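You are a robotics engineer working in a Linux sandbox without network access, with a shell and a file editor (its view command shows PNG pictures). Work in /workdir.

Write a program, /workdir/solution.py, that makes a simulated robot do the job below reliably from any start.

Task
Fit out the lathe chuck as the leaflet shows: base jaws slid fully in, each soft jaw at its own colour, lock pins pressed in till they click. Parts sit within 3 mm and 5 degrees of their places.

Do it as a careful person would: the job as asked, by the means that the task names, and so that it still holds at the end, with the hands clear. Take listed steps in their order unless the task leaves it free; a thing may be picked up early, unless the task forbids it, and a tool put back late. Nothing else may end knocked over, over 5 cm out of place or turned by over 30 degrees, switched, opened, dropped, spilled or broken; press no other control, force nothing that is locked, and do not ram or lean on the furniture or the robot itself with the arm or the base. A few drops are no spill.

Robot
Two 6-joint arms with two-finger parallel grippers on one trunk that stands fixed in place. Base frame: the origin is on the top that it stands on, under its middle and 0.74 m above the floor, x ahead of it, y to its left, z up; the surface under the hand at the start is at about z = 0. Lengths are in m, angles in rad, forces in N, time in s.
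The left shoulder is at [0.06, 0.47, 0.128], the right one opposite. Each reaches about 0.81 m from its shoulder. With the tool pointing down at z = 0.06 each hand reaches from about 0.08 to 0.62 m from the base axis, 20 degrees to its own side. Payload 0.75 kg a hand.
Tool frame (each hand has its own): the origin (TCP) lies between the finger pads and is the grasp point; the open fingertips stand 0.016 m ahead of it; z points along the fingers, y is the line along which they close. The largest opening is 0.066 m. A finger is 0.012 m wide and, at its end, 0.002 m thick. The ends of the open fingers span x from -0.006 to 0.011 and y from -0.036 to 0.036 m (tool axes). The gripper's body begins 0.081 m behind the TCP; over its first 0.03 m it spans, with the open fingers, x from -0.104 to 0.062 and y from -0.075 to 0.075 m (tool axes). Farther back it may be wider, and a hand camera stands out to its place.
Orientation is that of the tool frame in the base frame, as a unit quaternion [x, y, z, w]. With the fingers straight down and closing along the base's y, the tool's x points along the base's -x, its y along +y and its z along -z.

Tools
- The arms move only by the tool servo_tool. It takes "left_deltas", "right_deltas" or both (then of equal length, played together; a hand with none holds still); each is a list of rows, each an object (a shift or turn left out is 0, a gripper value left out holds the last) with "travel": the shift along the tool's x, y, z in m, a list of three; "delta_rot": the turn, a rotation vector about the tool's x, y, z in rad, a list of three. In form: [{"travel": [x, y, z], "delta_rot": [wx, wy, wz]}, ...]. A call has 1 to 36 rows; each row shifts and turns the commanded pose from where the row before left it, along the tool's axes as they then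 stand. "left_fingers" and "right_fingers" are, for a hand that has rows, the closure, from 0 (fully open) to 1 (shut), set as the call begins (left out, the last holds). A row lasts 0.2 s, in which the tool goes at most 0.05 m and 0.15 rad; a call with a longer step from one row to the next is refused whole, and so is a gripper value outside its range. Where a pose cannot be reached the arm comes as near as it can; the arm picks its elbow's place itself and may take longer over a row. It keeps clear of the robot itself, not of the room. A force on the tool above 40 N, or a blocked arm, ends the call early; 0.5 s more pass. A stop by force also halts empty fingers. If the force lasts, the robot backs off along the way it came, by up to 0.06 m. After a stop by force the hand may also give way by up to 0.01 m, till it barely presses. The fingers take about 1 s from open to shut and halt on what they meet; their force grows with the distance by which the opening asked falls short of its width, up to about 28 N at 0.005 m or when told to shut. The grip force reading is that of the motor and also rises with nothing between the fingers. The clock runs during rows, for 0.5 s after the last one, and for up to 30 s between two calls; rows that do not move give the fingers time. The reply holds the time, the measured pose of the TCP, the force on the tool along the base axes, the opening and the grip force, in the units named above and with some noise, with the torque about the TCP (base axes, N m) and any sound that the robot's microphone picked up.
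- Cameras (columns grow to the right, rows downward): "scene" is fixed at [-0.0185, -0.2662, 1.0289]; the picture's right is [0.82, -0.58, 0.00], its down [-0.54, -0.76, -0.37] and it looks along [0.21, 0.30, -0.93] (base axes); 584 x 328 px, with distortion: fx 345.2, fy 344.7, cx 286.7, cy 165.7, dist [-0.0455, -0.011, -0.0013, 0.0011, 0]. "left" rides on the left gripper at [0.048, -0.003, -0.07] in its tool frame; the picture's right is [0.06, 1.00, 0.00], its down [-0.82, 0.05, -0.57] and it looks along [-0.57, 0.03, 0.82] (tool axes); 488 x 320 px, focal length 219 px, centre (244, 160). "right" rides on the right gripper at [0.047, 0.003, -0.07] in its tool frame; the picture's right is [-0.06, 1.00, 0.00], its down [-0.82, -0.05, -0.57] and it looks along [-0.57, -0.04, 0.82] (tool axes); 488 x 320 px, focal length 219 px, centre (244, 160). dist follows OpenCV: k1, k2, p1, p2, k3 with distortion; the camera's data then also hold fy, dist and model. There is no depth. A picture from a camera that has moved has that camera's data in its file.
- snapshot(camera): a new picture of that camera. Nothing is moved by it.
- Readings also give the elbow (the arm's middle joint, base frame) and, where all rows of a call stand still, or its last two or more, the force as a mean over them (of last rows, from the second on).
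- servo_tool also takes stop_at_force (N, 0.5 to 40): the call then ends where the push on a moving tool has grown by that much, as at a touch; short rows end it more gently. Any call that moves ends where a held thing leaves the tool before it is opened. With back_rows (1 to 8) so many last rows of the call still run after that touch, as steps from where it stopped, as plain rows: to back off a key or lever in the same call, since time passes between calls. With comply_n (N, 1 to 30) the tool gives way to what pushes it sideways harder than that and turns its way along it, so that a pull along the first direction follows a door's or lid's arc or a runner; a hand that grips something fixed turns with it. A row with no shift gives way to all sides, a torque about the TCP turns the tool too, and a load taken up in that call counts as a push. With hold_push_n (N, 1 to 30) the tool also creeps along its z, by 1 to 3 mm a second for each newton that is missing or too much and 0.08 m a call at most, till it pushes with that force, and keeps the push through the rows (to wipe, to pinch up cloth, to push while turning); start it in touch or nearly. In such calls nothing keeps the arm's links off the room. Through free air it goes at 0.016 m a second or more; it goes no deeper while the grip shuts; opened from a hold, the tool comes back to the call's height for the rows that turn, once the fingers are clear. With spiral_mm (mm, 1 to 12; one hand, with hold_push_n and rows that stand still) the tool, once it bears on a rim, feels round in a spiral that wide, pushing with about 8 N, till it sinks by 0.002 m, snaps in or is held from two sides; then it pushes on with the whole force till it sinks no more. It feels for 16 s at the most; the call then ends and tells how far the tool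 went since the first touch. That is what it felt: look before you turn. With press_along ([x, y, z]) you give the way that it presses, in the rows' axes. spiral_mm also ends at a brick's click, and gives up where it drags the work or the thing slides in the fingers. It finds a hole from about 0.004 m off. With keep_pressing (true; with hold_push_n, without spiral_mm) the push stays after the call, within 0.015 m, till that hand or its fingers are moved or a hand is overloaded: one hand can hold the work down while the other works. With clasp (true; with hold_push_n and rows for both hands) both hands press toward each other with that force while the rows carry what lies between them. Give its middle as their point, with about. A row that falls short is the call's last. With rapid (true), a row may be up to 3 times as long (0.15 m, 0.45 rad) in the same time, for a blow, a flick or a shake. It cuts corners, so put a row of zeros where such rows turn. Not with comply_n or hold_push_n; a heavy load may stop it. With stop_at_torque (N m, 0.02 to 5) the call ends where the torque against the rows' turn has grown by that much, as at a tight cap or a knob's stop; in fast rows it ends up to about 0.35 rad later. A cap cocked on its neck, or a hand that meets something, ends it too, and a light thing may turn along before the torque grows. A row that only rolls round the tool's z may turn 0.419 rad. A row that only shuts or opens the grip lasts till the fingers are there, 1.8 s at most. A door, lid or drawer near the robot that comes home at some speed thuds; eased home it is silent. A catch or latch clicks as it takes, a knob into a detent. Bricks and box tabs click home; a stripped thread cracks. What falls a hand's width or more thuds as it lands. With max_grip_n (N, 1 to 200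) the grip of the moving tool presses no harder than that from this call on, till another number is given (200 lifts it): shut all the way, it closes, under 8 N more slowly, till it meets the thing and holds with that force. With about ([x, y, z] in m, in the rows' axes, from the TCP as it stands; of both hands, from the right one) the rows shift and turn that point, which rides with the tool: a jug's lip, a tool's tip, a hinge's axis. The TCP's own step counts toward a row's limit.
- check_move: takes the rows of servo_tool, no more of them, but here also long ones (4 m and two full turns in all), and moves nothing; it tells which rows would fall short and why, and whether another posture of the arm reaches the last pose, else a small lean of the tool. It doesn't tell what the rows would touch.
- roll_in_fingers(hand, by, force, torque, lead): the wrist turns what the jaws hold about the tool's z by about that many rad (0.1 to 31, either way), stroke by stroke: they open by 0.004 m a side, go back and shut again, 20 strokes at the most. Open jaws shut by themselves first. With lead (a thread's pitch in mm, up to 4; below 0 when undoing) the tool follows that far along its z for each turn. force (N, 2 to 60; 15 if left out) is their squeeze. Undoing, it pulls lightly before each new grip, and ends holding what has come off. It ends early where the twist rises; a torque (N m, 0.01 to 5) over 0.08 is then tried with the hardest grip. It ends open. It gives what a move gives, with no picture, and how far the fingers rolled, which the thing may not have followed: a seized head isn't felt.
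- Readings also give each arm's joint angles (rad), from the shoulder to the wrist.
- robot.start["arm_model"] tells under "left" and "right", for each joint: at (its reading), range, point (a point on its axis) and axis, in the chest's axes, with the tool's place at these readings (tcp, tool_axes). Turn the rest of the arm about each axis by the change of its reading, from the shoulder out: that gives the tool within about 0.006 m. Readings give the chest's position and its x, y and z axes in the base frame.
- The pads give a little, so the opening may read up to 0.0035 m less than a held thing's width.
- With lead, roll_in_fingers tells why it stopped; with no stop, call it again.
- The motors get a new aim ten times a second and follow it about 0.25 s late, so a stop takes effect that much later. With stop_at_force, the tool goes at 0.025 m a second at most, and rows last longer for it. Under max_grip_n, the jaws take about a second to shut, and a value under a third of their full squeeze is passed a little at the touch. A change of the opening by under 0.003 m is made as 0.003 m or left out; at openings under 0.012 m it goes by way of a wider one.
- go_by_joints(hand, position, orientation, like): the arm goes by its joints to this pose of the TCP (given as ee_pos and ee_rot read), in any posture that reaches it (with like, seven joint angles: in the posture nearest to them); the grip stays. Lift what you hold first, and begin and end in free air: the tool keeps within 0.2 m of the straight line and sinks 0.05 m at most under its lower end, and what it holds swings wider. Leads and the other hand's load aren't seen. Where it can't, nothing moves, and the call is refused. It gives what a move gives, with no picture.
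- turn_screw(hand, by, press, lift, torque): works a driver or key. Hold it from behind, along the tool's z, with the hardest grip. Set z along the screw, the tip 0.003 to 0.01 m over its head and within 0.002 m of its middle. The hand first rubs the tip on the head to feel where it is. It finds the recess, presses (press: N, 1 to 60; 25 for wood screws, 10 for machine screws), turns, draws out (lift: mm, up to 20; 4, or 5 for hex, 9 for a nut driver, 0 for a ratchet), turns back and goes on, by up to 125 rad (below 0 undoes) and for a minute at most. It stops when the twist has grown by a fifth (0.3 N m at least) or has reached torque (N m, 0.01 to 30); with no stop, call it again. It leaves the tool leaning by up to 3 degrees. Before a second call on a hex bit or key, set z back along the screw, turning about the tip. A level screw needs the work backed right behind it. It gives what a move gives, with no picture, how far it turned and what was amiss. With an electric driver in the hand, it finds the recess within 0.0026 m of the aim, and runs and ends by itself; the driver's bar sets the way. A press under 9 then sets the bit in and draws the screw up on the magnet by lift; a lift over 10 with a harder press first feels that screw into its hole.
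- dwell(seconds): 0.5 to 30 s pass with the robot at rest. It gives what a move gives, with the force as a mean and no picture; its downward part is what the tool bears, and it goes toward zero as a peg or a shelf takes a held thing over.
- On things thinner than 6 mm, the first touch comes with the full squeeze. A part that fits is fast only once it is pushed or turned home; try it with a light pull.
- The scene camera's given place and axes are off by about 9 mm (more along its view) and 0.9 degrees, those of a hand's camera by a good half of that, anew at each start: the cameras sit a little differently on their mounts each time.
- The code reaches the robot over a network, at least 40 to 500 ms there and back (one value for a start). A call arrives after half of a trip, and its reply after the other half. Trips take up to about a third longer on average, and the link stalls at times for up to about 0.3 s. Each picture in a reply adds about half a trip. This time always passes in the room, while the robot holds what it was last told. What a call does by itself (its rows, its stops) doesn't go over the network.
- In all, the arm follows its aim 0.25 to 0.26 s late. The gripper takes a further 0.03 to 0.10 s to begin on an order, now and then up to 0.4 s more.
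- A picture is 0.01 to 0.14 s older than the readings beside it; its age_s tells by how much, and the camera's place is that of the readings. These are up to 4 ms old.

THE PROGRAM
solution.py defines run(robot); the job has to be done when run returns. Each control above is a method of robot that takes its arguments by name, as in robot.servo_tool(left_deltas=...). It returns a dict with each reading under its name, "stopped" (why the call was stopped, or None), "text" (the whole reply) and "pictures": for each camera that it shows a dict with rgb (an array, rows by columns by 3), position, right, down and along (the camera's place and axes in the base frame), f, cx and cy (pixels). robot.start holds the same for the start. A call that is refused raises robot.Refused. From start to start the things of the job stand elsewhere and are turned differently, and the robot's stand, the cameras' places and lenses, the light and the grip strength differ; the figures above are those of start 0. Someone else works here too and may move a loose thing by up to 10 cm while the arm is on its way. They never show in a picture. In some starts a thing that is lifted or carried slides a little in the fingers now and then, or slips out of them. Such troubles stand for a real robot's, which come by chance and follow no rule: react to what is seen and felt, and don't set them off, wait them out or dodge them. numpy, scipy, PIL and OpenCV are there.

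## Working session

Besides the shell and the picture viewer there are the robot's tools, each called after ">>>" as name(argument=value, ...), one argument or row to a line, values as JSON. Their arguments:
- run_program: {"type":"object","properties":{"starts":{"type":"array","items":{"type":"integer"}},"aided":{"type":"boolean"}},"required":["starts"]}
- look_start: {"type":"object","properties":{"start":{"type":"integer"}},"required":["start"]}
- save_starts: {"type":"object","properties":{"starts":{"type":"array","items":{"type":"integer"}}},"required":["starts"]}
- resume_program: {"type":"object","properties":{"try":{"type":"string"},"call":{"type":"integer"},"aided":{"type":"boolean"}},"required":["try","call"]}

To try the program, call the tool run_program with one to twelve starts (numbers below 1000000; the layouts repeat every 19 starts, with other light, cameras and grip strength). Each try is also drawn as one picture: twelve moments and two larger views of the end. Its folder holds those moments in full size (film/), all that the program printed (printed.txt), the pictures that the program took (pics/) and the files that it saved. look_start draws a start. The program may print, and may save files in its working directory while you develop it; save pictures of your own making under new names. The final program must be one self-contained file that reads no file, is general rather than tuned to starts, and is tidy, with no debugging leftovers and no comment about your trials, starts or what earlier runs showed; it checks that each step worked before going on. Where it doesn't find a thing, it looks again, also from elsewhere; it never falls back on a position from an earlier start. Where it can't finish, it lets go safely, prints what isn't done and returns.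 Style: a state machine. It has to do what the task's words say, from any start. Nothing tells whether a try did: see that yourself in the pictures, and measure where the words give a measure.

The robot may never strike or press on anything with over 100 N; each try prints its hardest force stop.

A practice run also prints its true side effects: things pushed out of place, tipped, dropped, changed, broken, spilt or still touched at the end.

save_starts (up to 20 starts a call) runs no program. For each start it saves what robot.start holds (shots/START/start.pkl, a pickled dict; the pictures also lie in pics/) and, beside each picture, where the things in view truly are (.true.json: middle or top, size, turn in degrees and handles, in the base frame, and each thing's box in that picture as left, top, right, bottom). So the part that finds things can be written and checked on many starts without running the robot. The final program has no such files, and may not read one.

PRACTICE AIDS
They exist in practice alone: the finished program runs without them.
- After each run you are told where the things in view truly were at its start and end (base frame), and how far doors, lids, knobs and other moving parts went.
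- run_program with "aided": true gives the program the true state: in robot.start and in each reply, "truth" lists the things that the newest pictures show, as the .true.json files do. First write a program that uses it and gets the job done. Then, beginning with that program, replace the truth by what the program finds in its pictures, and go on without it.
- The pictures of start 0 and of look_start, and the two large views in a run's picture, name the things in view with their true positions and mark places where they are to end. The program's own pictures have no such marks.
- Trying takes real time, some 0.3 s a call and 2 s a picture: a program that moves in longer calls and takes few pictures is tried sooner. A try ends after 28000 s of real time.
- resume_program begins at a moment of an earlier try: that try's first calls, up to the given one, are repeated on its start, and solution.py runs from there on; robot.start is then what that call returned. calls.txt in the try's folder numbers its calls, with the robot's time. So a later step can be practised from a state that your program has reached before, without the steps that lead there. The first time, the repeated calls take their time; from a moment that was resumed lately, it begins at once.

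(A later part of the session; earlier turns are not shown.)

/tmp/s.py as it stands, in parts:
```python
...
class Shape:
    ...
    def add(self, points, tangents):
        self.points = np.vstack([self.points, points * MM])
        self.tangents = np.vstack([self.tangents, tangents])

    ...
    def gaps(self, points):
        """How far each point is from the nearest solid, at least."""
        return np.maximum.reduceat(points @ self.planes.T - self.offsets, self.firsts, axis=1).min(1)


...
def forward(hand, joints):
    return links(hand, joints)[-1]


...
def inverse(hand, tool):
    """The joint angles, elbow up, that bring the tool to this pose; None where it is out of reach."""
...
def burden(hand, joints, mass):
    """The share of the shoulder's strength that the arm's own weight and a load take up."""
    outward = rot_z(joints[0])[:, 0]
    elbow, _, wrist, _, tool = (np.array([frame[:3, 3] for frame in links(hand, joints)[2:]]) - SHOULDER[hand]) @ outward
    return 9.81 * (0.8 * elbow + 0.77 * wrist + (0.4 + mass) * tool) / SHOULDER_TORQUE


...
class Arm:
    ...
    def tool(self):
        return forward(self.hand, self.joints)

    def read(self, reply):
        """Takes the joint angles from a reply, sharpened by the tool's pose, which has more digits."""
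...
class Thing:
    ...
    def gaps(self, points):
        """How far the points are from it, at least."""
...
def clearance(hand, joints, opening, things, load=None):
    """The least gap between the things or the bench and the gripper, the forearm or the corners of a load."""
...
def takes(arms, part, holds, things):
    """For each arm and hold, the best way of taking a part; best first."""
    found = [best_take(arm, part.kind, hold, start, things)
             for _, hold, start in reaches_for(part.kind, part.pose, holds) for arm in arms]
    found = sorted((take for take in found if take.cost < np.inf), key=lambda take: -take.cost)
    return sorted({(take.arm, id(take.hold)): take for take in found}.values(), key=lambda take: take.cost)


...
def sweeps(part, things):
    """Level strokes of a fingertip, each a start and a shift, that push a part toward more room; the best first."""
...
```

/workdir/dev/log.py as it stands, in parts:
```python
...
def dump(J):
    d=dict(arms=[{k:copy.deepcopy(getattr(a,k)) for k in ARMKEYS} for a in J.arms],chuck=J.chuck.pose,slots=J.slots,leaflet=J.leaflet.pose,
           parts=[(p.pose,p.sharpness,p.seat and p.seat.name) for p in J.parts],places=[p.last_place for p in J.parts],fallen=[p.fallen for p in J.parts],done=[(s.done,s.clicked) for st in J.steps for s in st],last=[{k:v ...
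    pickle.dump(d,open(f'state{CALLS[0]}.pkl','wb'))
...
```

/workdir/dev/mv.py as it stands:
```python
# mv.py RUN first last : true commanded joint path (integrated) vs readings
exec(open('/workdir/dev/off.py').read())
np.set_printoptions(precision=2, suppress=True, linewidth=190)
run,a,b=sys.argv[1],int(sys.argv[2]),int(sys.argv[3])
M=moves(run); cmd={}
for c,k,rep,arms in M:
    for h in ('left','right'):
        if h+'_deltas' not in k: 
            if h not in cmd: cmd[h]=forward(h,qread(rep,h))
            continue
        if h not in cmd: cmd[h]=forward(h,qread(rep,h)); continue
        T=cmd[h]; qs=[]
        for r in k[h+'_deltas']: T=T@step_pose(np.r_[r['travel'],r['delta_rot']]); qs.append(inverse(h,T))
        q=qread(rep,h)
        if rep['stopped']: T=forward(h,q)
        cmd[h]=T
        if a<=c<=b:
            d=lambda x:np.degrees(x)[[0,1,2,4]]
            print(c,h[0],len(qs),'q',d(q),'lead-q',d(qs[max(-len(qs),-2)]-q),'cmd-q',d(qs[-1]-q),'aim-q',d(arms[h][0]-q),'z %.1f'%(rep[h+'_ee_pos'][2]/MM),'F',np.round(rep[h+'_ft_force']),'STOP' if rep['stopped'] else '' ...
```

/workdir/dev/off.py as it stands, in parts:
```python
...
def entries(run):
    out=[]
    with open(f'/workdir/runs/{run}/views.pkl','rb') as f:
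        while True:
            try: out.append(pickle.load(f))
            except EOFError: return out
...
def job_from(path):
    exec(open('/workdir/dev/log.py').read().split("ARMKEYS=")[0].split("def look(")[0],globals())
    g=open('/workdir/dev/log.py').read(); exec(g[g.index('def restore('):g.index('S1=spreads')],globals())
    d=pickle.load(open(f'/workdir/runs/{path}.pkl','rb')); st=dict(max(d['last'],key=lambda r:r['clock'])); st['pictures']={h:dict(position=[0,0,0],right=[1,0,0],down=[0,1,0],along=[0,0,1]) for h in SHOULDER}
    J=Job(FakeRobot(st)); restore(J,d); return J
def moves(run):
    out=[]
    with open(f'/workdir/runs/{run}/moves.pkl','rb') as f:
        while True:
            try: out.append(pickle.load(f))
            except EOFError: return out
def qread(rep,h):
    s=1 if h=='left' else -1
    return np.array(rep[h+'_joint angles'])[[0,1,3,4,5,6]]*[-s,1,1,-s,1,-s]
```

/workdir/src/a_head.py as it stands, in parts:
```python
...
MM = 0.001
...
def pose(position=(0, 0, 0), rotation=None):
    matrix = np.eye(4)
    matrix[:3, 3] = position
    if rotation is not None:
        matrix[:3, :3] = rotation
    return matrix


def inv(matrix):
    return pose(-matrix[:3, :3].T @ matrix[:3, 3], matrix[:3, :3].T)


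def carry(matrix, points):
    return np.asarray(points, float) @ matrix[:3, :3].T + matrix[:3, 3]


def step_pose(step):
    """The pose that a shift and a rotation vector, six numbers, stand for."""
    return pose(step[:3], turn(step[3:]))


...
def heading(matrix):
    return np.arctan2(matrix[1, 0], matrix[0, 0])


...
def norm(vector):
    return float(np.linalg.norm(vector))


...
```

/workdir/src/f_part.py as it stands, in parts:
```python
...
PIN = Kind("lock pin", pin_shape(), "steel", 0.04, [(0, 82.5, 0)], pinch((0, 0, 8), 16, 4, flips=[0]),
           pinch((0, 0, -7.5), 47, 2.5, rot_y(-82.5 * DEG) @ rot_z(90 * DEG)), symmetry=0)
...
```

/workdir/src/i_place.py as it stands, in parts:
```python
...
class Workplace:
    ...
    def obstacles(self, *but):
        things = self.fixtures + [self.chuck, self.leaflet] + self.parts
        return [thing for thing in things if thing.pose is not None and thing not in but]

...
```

```bash
cd /workdir && python3 dev/mv.py 018_start1 196 216 | cut -c1-175; grep "BIG MISS" runs/018_*/log.txt | cut -c10-150 | head -30
```

```text
196 r 8 q [106.4    3.5  130.    46.01] lead-q [ 0.59 -0.18  0.36  0.  ] cmd-q [ 0.47 -0.65 -0.09  0.13] aim-q [-0.02 -0.02  0.26 -0.09] z 18.3 F [ 1. -0.  0.] 
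197 r 3 q [106.4    3.5  130.18  45.89] lead-q [ 0.42 -0.58  0.27  0.07] cmd-q [ 0.46 -0.65 -0.18  0.2 ] aim-q [-0.02 -0.02  0.09  0.02] z 17.8 F [-1.  0.  0.] 
198 r 3 q [106.23   3.5  130.29  45.89] lead-q [ 0.6  -0.57  0.19  0.23] cmd-q [ 0.63 -0.65 -0.26  0.2 ] aim-q [ 0.15 -0.02 -0.02  0.02] z 17.2 F [ 0. -2. -0.] 
199 r 5 q [106.23   3.5  130.29  45.89] lead-q [ 0.51 -0.65 -0.24  0.2 ] cmd-q [ 0.51 -0.65 -0.24  0.2 ] aim-q [-0.01 -0.03 -0.    0.01] z 17.3 F [ 1. -1. -0.] 
200 r 7 q [106.23  -2.12 126.62  55.29] lead-q [ 0.35 -1.39 -0.65  0.25] cmd-q [ 0.37 -0.92 -0.2   0.13] aim-q [ 0.   -0.32  0.04 -0.02] z 61.0 F [-1.  2. -1.] 
201 r 36 q [68.58 41.6  42.97 89.9 ] lead-q [ 0.35 -1.31  0.96 -0.82] cmd-q [ 0.35 -1.31  0.96 -0.82] aim-q [ 0.44  0.28 -0.47 -0.3 ] z 142.8 F [1. 4. 1.] 
202 r 1 q [68.58 41.6  43.49 89.38] lead-q [ 0.38 -0.44  0.02 -0.19] cmd-q [ 0.38 -0.44  0.02 -0.19] aim-q [ 0.44  0.28 -0.98  0.21] z 140.8 F [ 1.  2. -1.] 
204 r 6 q [69.21 41.42 48.19 84.11] lead-q [ 0.39 -1.54  1.36 -0.87] cmd-q [ 0.28 -0.67  0.9  -0.73] aim-q [-0.08 -0.28  0.83 -0.56] z 117.7 F [-1. -0.  0.] 
206 r 3 q [69.21 41.42 49.68 82.68] lead-q [ 0.31 -2.08  1.12 -0.56] cmd-q [ 0.32 -1.2   0.66 -0.43] aim-q [-0.   -0.68  0.16  0.02] z 110.3 F [ 1.  3. -0.] 
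207 r 3 q [69.21 41.42 49.79 82.68] lead-q [ 0.32 -2.32  1.07 -0.4 ] cmd-q [ 0.32 -1.44  0.62 -0.43] aim-q [-0.   -0.68  0.05  0.02] z 109.9 F [ 0.  2. -0.] 
208 r 3 q [69.21 41.42 49.79 82.62] lead-q [ 0.31 -2.52  1.07 -0.35] cmd-q [ 0.32 -1.64  0.64 -0.37] aim-q [-0.   -0.68  0.05  0.08] z 110.0 F [-0. -1. -2.] 
209 r 3 q [69.21 41.31 49.79 82.79] lead-q [ 0.31 -2.58  1.12 -0.39] cmd-q [ 0.32 -1.7   0.67 -0.52] aim-q [-0.   -0.57  0.05 -0.1 ] z 110.2 F [ 0. -1. -1.] 
210 r 6 q [69.39 41.48 43.6  88.29] lead-q [ 0.32 -2.44  0.46 -0.31] cmd-q [ 0.24 -1.67  0.89 -0.43] aim-q [-0.04 -0.3   0.11  0.08] z 141.8 F [-0. -2. -2.] 
212 r 6 q [69.21 41.2  49.39 83.08] lead-q [ 0.19 -2.48  1.18 -0.57] cmd-q [ 0.31 -1.6   0.73 -0.44] aim-q [ 0.01 -0.23  0.04 -0.02] z 113.2 F [ 0. -1. -2.] 
214 r 3 q [69.33 41.2  48.87 83.42] lead-q [ 0.16 -2.41  0.57 -0.57] cmd-q [ 0.19 -1.53  1.   -0.69] aim-q [-0.11 -0.07  0.3  -0.27] z 116.3 F [-0. -1. -2.] 
215 r 3 q [69.33 41.2  48.99 83.42] lead-q [ 0.11 -2.31  1.42 -0.9 ] cmd-q [ 0.17 -1.55  0.97 -0.77] aim-q [-0.11 -0.07  0.18 -0.27] z 116.2 F [-0. -1. -2.] 
216 r 3 q [69.33 41.2  49.27 83.31] lead-q [ 0.12 -1.97  1.18 -0.84] cmd-q [ 0.17 -1.55  0.74 -0.72] aim-q [-0.11 -0.07 -0.11 -0.15] z 114.3 F [-0.  0. -1.] 
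start1/log.txt:    BIG MISS 11 [ 2.1  1.3 -8.7] q [-53.7  45.   41.9 -25.4 110.  121.1] err [ 0.3  0.5  0.9 -0.  -0.7  0.3]
start1/log.txt:    BIG MISS 24 [ -0.8   1.1 -13.1] q [ 70.3  49.7  18.8  -7.  121.7 -32.8] err [ 0.4  1.4  0.1 -0.7  0.1 -0.1]
start15/log.txt:    BIG MISS 93 [  3.4  -0.  -11. ] q [81.4 30.7 73.4  6.3 80.2 56. ] err [-0.1  1.8 -0.9 -0.8  0.6  0.2]
start15/log.txt:    BIG MISS 246 [-1.  -1.5 -9. ] q [ 45.6  23.8  76.5  45.6  71.2 -85.7] err [ 0.2  0.6  0.3 -0.8  0.1  0.1]
start16/log.txt:    BIG MISS 105 [ -1.8   0.9 -13.4] q [-63.2  39.   58.7   3.4  45.   -5.5] err [-0.3  1.2 -0.2  0.7  0.8 -0.1]
start16/log.txt:    BIG MISS 119 [1.9 0.7 9.5] q [-64.1  21.1  91.4   6.2  30.3  -9.3] err [ 0.1 -1.1  0.3  0.5 -0.5 -0.5]
start16/log.txt:    BIG MISS 174 [ -0.8  -2.  -10.8] q [  47.3   43.8   52.1    0.    84.2 -149.7] err [ 0.1  0.9  0.3 -0.5 -0.1 -0. ]
start16/log.txt:    BIG MISS 204 [ 3.   3.8 -8.2] q [-78.   37.2  64.3  -0.1  71.    0.9] err [0.1 0.8 0.1 0.8 0.5 0. ]
start2/log.txt:    BIG MISS 24 [  2.4  -0.5 -11.8] q [  70.5   51.    25.2  -11.5   99.5 -111.9] err [-0.   1.9 -1.3 -0.6  0.8 -0.5]
start2/log.txt:    BIG MISS 211 [  3.7   2.5 -11.1] q [-80.1  35.2  67.5  -0.1  77.3 -45.7] err [ 0.1  1.3 -0.1  0.9  0.2  0. ]
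start2/log.txt:    BIG MISS 315 [-0.3 -2.5 -9.2] q [-70.7  35.7  42.8  14.2  96.2 111.5] err [-0.3  1.6 -1.   0.5  0.6  0.2]
start2/log.txt:    BIG MISS 348 [  1.5   0.7 -11.4] q [ -69.6   44.9   37.7  -11.5   87.7 -130.1] err [-0.1  1.5 -0.8  0.8  0.7 -0. ]
start2/log.txt:    BIG MISS 422 [-0.1  0.9 -9.5] q [ 89.2  44.7  27.1   0.  108.2  29.2] err [ 0.2  2.  -1.9 -0.4  1.3  0.1]
start2/log.txt:    BIG MISS 424 [  3.7  -0.8 -12.3] q [  65.    50.2   17.4  -14.1  105.4 -119.6] err [-0.6  0.9  0.5  0.7 -0.3 -0.1]
start2/log.txt:    BIG MISS 462 [ -1.   -2.3 -11.6] q [-82.9  44.   27.4   0.  108.6 -22.9] err [-0.3  2.9 -3.2  0.6  2.  -0.1]
start2/log.txt:    BIG MISS 488 [  0.7  -1.5 -18.8] q [-90.4  41.7  31.7   0.  106.6 -30.4] err [-0.3  1.6  0.8  1.1 -0.4  0.2]
start2/log.txt:    BIG MISS 520 [  2.    0.7 -12.1] q [ 89.2  44.7  27.1   0.  108.2  29.2] err [-0.   1.2  0.2 -0.5  0.   0.2]
start5/log.txt:    BIG MISS 25 [ 1.3  1.8 -9.3] q [ 75.   49.3  34.2 -23.3 116.7 128.2] err [ 0.1  2.3 -2.1 -0.9  1.  -0.5]
start5/log.txt:    BIG MISS 112 [  6.   -2.7 -14.6] q [85.7 38.2 60.3  0.6 74.1 -4.5] err [-0.3  1.3  0.3 -1.  -0.1  0. ]
start6/log.txt:    BIG MISS 98 [ -1.1   3.  -11. ] q [-61.   39.3  59.3  -0.   58.8   0.4] err [ 0.   0.5  0.9  0.1 -0.3 -0.3]
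start6/log.txt:    BIG MISS 170 [-0.  -2.4 -9.9] q [ 50.5  21.9  90.3   4.3  61.3 -32.1] err [ 0.   1.   0.3 -0.6 -0.2  0.2]
start6/log.txt:    BIG MISS 251 [-0.4  1.1 -9.5] q [65.7 41.6 42.3 -2.9 74.1  7.2] err [ 0.   0.8  0.2  0.2 -0.3 -0.2]
start6/log.txt:    BIG MISS 426 [ 2.8 -3.7 -9.1] q [ 88.1  19.3  97.5 -80.6  53.6 107.4] err [-0.2  0.6  1.  -1.   0.4  0.5]
start8/log.txt:    BIG MISS 22 [ -1.2   2.2 -11.5] q [ 64.   46.5  24.5   0.  109.  124. ] err [ 0.4  2.5 -2.5 -0.6  1.6 -0.1]
start8/log.txt:    BIG MISS 128 [  0.6  -2.7 -12. ] q [87.6 33.6 69.4 -2.4 62.2  8.6] err [ 0.2  1.   0.4 -0.7 -0.   0.3]
start8/log.txt:    BIG MISS 299 [ -0.5   0.8 -10.7] q [ 75.   28.5  68.9 -43.3  64.   73.7] err [ 0.2  1.2 -0.1 -0.3  0.4 -0.3]
start9/log.txt:    BIG MISS 8 [  0.3  -2.1 -10.4] q [ -82.7   57.3   18.6   28.5  118.2 -112.1] err [-0.   5.  -7.7  1.2  3.2  1.9]
start9/log.txt:    BIG MISS 24 [ -0.6   1.4 -14.9] q [ 70.2  50.3  23.5  -6.6 116.5 -32.2] err [ 0.4  2.8 -2.1 -0.8  1.3 -0.4]
start9/log.txt:    BIG MISS 121 [ -1.6   2.5 -12.4] q [-67.9  45.1  42.6   3.4  70.1  -8.9] err [-0.1  1.   0.1  0.2  0.7  0.1]
start9/log.txt:    BIG MISS 218 [ 1.3 -0.4 -9.7] q [68.6 40.4 44.  -1.1 87.9  8.2] err [-0.3  1.1 -0.1  0.4  0.2  0.1]
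```

```bash
cd /workdir && cat > /tmp/d.py <<'E'
exec(open('/workdir/dev/off.py').read())
import os
D=[]
for r in sorted(os.listdir('/workdir/runs')):
    if r[:3]!='017' or not os.path.exists(f'/workdir/runs/{r}/moves.pkl'): continue
    prev={}; stopped=set()
    for c,k,rep,arms in moves(r):
        for h in ('left','right'):
            q=qread(rep,h)
            if h+'_deltas' in k and rep['stopped']: stopped.add(h)
            if h+'_deltas' in k and h in prev and h not in stopped and 3<=len(k[h+'_deltas'])<36 and 'stop_at_force' not in k:
                rows=k[h+'_deltas']; st=lambda r:step_pose(np.r_[r['travel'],r['delta_rot']])
                T=forward(h,arms[h][0])@inv(st(rows[-1])); lead=inverse(h,T)
                if lead is not None and norm(st(rows[-2])[:3,3])<1e-5 and np.abs(rep[h+'_ft_force']).max()<7:
                    d=np.sign(np.round(np.degrees(lead-arms[h][0]),1)); w=rep[h+'_gripper_width']/MM; f=rep[h+'_gripper_force']
                    m=0 if f<10 or w<5 else 0.04 if w<17 else 0.24 if w<20 else 0.33 if w<25 else 0.13
                    D.append((r,h,q,d,np.degrees(lead-q),np.degrees(q-prev[h]),burden(h,q,m),m,len(rows)))
            prev[h]=q
print(len(D))
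for j,name in ((1,'shoulder'),(2,'elbow')):
  print(name)
  for lo,hi in ((0,.3),(.3,.45),(.45,.55),(.55,.65),(.65,.72),(.72,.79),(.79,.86),(.86,1.1)):
    o=[]
    for d in (1,-1):
      for ld in (0,1):
        e=np.array([x[4][j] for x in D if lo<=x[6]<hi and x[3][j]==d and x[5][j]*d>0.25 and (x[7]>0.1)==ld])
        o.append('%5.2f±%.2f(%3d)'%(np.median(e),1.48*np.median(abs(e-np.median(e))),len(e)) if len(e)>2 else ' '*15)
    print(lo,hi,'+ empty/load, - empty/load',*o)
pickle.dump(D,open('/tmp/D.pkl','wb'))
E
python3 /tmp/d.py
```

```text
2386
shoulder
0 0.3 + empty/load, - empty/load  0.56±0.45( 87)  0.43±0.21(  5) -0.21±0.29(194) -0.39±0.36( 12)
0.3 0.45 + empty/load, - empty/load  0.46±0.35(104)  0.17±0.12(  4) -0.75±0.29( 67) -0.79±0.44( 23)
0.45 0.55 + empty/load, - empty/load  0.38±0.38( 65)  0.46±0.35( 13) -0.92±0.31( 75) -0.95±0.35( 14)
0.55 0.65 + empty/load, - empty/load  0.45±0.29( 78)  0.19±0.44( 14) -1.16±0.37(129) -1.33±0.26( 12)
0.65 0.72 + empty/load, - empty/load  0.19±0.42( 71)  0.33±0.35( 31) -1.52±0.27( 70) -1.19±0.19( 14)
0.72 0.79 + empty/load, - empty/load -0.02±0.46( 65)  0.07±0.31( 23) -1.82±0.41( 36) -1.91±0.40(  9)
0.79 0.86 + empty/load, - empty/load -0.73±0.99( 18) -0.14±0.33( 15) -1.96±0.42( 12) -1.84±0.20( 17)
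0.86 1.1 + empty/load, - empty/load                 -0.54±0.61( 18)                 -2.18±0.36( 28)
elbow
0 0.3 + empty/load, - empty/load  0.02±0.39(223)                 -0.69±0.27( 54) -0.80±0.20( 14)
0.3 0.45 + empty/load, - empty/load  0.31±0.29(114)  0.58±0.31(  6) -0.53±0.32( 89) -0.65±0.58( 22)
0.45 0.55 + empty/load, - empty/load  0.33±0.32( 65)  0.35±0.09( 10) -0.45±0.32( 92) -0.59±0.27( 20)
0.55 0.65 + empty/load, - empty/load  0.40±0.41( 93)  0.26±0.40( 13) -0.43±0.58(154) -0.60±0.25( 13)
0.65 0.72 + empty/load, - empty/load  0.60±0.55( 77)  0.21±0.51( 31) -0.24±0.41(107) -0.58±0.56( 25)
0.72 0.79 + empty/load, - empty/load  0.50±0.64( 48)  0.35±0.49( 26)  0.12±0.82( 88) -0.40±0.53( 21)
0.79 0.86 + empty/load, - empty/load  0.62±0.38( 23)  0.57±0.39( 30)  0.74±1.44( 27) -0.06±0.60( 31)
0.86 1.1 + empty/load, - empty/load                  0.30±0.53( 28)                 -0.07±0.63( 38)
```

```bash
cd /workdir && awk '/^280 /{f=1} f' runs/018_start2/log.txt | grep -v "sight\|BIG\|push\|judge" | cut -c1-170 | head -50; python3 - <<'E'
exec(open('/workdir/dev/off.py').read())
J=job_from('018_start2/state556')
for a in J.arms: print(a.hand,np.degrees(a.joints),a.tool[:3,3],clearance(a.hand,a.joints,0.066,J.obstacles()))
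print([(t.name,round(clearance('left',J.arms[0].joints,0.066,[t]),3)) for t in J.obstacles()][:7])
E
```

```text
280 v65 t=609 SETBACK in bring the right arm was stopped: stopped in row 8 (right hand): the held thing left the tool; the commanded pose is now the measured one
280 v65 t=609 recover the lock pin at blue | lock pin
282 v65 t=613 search the lock pin at red | lock pin
    locate lock pin [65, 66, 67] [ 411.2 -277.4   15. ] 60.0 -> None cpu 2.1
    locate lock pin [70, 71, 72] [ -46.2 -222.3   15. ] 40.0 -> None cpu 3.4
    locate lock pin [76, 77, 78] [ -64.2 -362.    15. ] 40.0 -> None cpu 2.1
    locate lock pin [82, 83, 84] [299.8  49.6  85. ] 90.0 -> None cpu 3.9
326 v85 t=736 search the lock pin at red | lock pin
    locate lock pin [85, 86, 87] [ 411.2 -277.4   15. ] 60.0 -> None cpu 2.2
    locate lock pin [95, 96, 97] [299.8  49.6  85. ] 90.0 -> None cpu 3.8
355 v98 t=819 search the lock pin at red | lock pin
    locate lock pin [100, 101, 102] [ -65.4 -216.7   15. ] 40.0 -> None cpu 2.7
    locate lock pin [103, 104, 105] [-62.  146.6  15. ] 40.0 -> None cpu 2.4
    locate lock pin [108, 109, 110] [-67.5 205.   15. ] 40.0 -> None cpu 2.9
    locate lock pin [112] [499.2 -16.6  15. ] 40.0 -> None cpu 1.6
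    locate lock pin [114, 115, 116] [ -75.5 -297.    15. ] 40.0 -> None cpu 2.8
    locate lock pin [120, 121, 122] [501.9  64.9  15. ] 40.0 -> None cpu 2.4
    locate lock pin [159, 160, 161] [299.8  49.6  85. ] 90.0 -> None cpu 2.8
499 v162 t=1220 search the lock pin at red | lock pin
    locate lock pin [164, 165, 166] [ -66.2 -281.8   15. ] 40.0 -> None cpu 1.7
    locate lock pin [167] [-67.6 -50.4  15. ] 40.0 -> None cpu 1.2
513 v168 t=1259 SETBACK in search there is no clear way for the right arm
513 v168 t=1259 recover the lock pin at red | lock pin
513 v168 t=1259 search the lock pin at red | lock pin
    locate lock pin [173, 174] [489.3 -14.   15. ] 40.0 -> None cpu 1.5
    locate lock pin [175, 176, 177] [506.5 201.   15. ] 40.0 -> None cpu 2.7
    locate lock pin [180, 181, 182] [ -73.5 -384.5   15. ] 40.0 -> None cpu 2.5
    locate lock pin [184, 185, 186] [-71.8  96.8  15. ] 40.0 -> None cpu 2.5
556 v187 t=1372 SETBACK in search there is no clear way for the left arm
556 v187 t=1372 recover the lock pin at red | lock pin
556 v187 t=1372 the lock pin at blue RELAY: right cost 9.0 0.7+1.0 pitch -7>-8 cpu 5.9
556 v187 t=1372 SETBACK in approach there is no clear way for the left arm
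556 v187 t=1372 recover the lock pin at blue | lock pin
556 v187 t=1372 the lock pin at blue RELAY: right cost 9.0 0.7+1.0 pitch -7>-8 cpu 4.9
556 v187 t=1372 SETBACK in approach there is no clear way for the left arm
556 v187 t=1372 recover the lock pin at blue | lock pin
556 v187 t=1372 the lock pin at blue RELAY: right cost 9.0 0.7+1.0 pitch -7>-8 cpu 5.6
556 v187 t=1372 SETBACK in approach there is no clear way for the left arm
556 v187 t=1372 recover the lock pin at blue | lock pin
556 v187 t=1372 the lock pin at blue RELAY: right cost 9.0 0.7+1.0 pitch -7>-8 cpu 5.1
556 v187 t=1372 SETBACK in approach there is no clear way for the left arm
556 v187 t=1372 recover the lock pin at blue | lock pin
556 v187 t=1372 the lock pin at blue RELAY: right cost 9.0 0.7+1.0 pitch -7>-8 cpu 4.8
556 v187 t=1372 SETBACK in approach there is no clear way for the left arm
556 v187 t=1372 recover the lock pin at blue | lock pin
556 v187 t=1372 the lock pin at blue RELAY: right cost 9.0 0.7+1.0 pitch -7>-8 cpu 4.8
556 v187 t=1372 SETBACK in approach there is no clear way for the left arm
556 v187 t=1372 recover the lock pin at blue | lock pin
556 v187 t=1372 the lock pin at blue RELAY: right cost 9.0 0.7+1.0 pitch -7>-8 cpu 5.1
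556 v187 t=1372 SETBACK in approach there is no clear way for the left arm
left [-120.6   27.9   74.3   12.5   93.6 -141.7] [-0.1  0.1  0.1] 0.033828329725417765
right [ -9.7 -27.4 110.8   1.2  97.5  -9.5] [ 0.3 -0.5  0.3] 0.09238268578624019
[('mast foot', np.float64(0.06)), ('mast', np.float64(0.034)), ('far bench', np.float64(0.096)), ('left base', np.float64(0.096)), ('right base', np.float64(0.096)), ('chuck', np.float64(0.096)), ('leaflet', np.float64(0.096))]
```

View /workdir/start0/pics/000_scene.png

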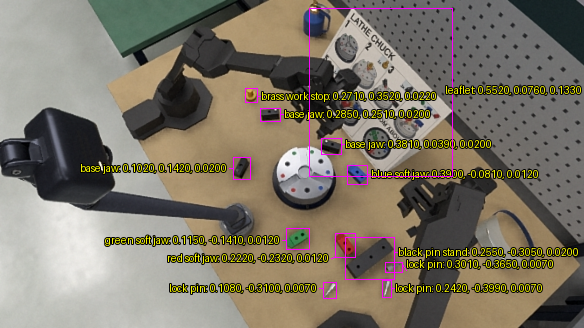

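```bash
cd /workdir && awk '/look_closely/{f=1} f' runs/018_start15/log.txt | grep -v "sight\|BIG\|push\|judge" | cut -c1-190 | head -22; python3 - <<'E'
exec(open('/workdir/dev/off.py').read())
J=job_from('018_start15/state344')
p=[p for p in J.parts if p.kind is PIN and not p.seat][0]; print(p.pose,p.fallen)
print([(t.name,round(t.gaps(carry(p.pose,p.shape.points)).min(),3)) for t in J.obstacles(p) if t.gaps(carry(p.pose,p.shape.points)).min()<0.1]); print(J.leaflet.pose[:3,3], np.degrees(heading(J.leaflet.pose)))
th=J.obstacles(p); T=takes(J.arms,p,PIN.all_holds,th); print(len(T),[round(t.cost,1) for t in T[:5]]); print(len(sweeps(p,th)))
E=entries('018_start15'); print([(e['i'],e['tag']) for e in E[-22:]])
E
```

```text
304 v69 t=644 look_closely the lock pin at red | lock pin
308 v71 t=654 nudge the lock pin at red | lock pin
317 v73 t=679 search the lock pin at red | lock pin
    locate lock pin [73, 74, 75] [ 469.6 -380.2   15. ] 60.0 -> (array([ 479. , -376.6,    7.5]), 'up', array([-0.1, -1. ,  0.2])) cpu 2.5
    locate lock pin [73, 74, 75] [ 476.2 -383.5    6. ] 15.0 -> (array([ 479.3, -376.6,    6.8]), 'up', array([-0.1, -1. ,  0.2])) cpu 2.1
323 v76 t=693 the lock pin at red RELAY: right cost 10.9 2.4+1.3 pitch -15>-15 cpu 4.3
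325 v77 t=709 nudge the lock pin at red | lock pin
337 v79 t=739 search the lock pin at red | lock pin
    locate lock pin [79, 80, 81] [ 480.5 -398.9   15. ] 60.0 -> (array([ 480.2, -378.2,    8.4]), 'up', array([-0.8, -0.5,  0.3])) cpu 2.7
    locate lock pin [79, 80, 81] [ 479.7 -385.5    6.3] 15.0 -> (array([ 481.5, -378.8,    6.9]), 'up', array([-0.5,  0.9,  0. ])) cpu 2.6
344 v82 t=758 nudge the lock pin at red | lock pin
344 v82 t=758 SETBACK in nudge the lock pin lies where the fingers cannot get at it
344 v82 t=758 recover the lock pin at red | lock pin
344 v82 t=758 nudge the lock pin at red | lock pin
344 v82 t=758 SETBACK in nudge the lock pin lies where the fingers cannot get at it
344 v82 t=758 recover the lock pin at red | lock pin
344 v82 t=758 nudge the lock pin at red | lock pin
344 v82 t=758 SETBACK in nudge the lock pin lies where the fingers cannot get at it
344 v82 t=758 recover the lock pin at red | lock pin
344 v82 t=758 nudge the lock pin at red | lock pin
344 v82 t=758 SETBACK in nudge the lock pin lies where the fingers cannot get at it
344 v82 t=758 recover the lock pin at red | lock pin
[[-0.8 -0.5  0.1  0.5]
 [ 0.1  0.1  1.  -0.4]
 [-0.5  0.9  0.   0. ]
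 [ 0.   0.   0.   1. ]] True
[('far bench', np.float64(0.039)), ('pin stand', np.float64(0.021))]
[0.6 0.  0. ] -14.999999999999998
0 []
40
[(60, 'bring'), (61, 'bring'), (62, 'check'), (63, 'check'), (64, 'approach'), (65, 'bring'), (66, 'bring'), (67, 'check'), (68, 'check'), (69, 'look_closely'), (70, 'look_closely'), (71, 'nudge'), (72, 'nudge'), (73, 'search'), (74, 'search'), (75, 'search'), (76, 'approach'), (77, 'nudge'), (78, 'nudge'), (79, 'search'), (80, 'search'), (81, 'search')]
```

```bash
cd /workdir && python3 - <<'E'
import json,glob,numpy as np
seen={}
for f in sorted(glob.glob('shots/*/pics/*.true.json')):
    d=json.load(open(f)); T=d if isinstance(d,list) else d.get('things',d)
    for t in T:
        n=t.get('name') or t.get('what')
        if n and any(k in n for k in('goggles','oil','leaflet')):
            seen.setdefault(n,set()).add((tuple(np.round(t['middle'],3)),tuple(np.round(t['size'],3)),t.get('turn_deg',t.get('turn'))))
if not seen: print(T[:1])
for n,s in seen.items():
    a=np.array([x[0] for x in s]); print(n,len(s),a.min(0),a.max(0),list(s)[0][1:], sorted({x[2] for x in s}) if 'leaf' in n else '')
    if 'leaf' not in n: print(sorted({x[0][:2] for x in s}))
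E
```

```text
Traceback (most recent call last):
  File "<stdin>", line 8, in <module>
KeyError: 'middle'
```

```bash
cd /workdir && python3 - <<'E'
import json,glob,numpy as np
seen={}
for f in sorted(glob.glob('shots/*/pics/*.true.json')):
    d=json.load(open(f)); T=d if isinstance(d,list) else d.get('things',d)
    for t in T:
        n=t.get('name') or t.get('what')
        if n and any(k in n for k in('goggles','oil','leaflet')): seen.setdefault(n,[]).append(t)
for n,s in seen.items():
    print(s[0]); k=[k for k in s[0] if 'mid' in k or 'cent' in k or 'top' in k][0]
    a=np.array([t[k] for t in s]); print(n,len(s),a.min(0),a.max(0))
E
```

```text
{'name': 'leaflet', 'centre': [0.552, 0.076, 0.133], 'size': [0.42, 0.193, 0.265], 'yaw': -91.0, 'tilt': 0, 'foot_top_z': [0.0, 0.265], 'box': [79, 150, 392, 320]}
leaflet 48 [ 0.524 -0.069  0.133] [0.626 0.155 0.133]
{'name': 'safety goggles', 'centre': [0.62, -0.5, 0.037], 'size': [0.164, 0.159, 0.076], 'yaw': -102.0, 'tilt': 1, 'foot_top_z': [-0.001, 0.076]}
safety goggles 27 [ 0.57  -0.5    0.037] [ 0.67  -0.35   0.037]
{'name': 'oil can', 'centre': [0.67, 0.451, 0.093], 'size': [0.186, 0.078, 0.186], 'yaw': -70.0, 'tilt': 0, 'foot_top_z': [0.0, 0.186], 'handles': [[0.701, 0.365, 0.06]], 'box': [159, 214, 235, 320]}
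oil can 6 [0.62  0.451 0.093] [0.67  0.501 0.093]
```

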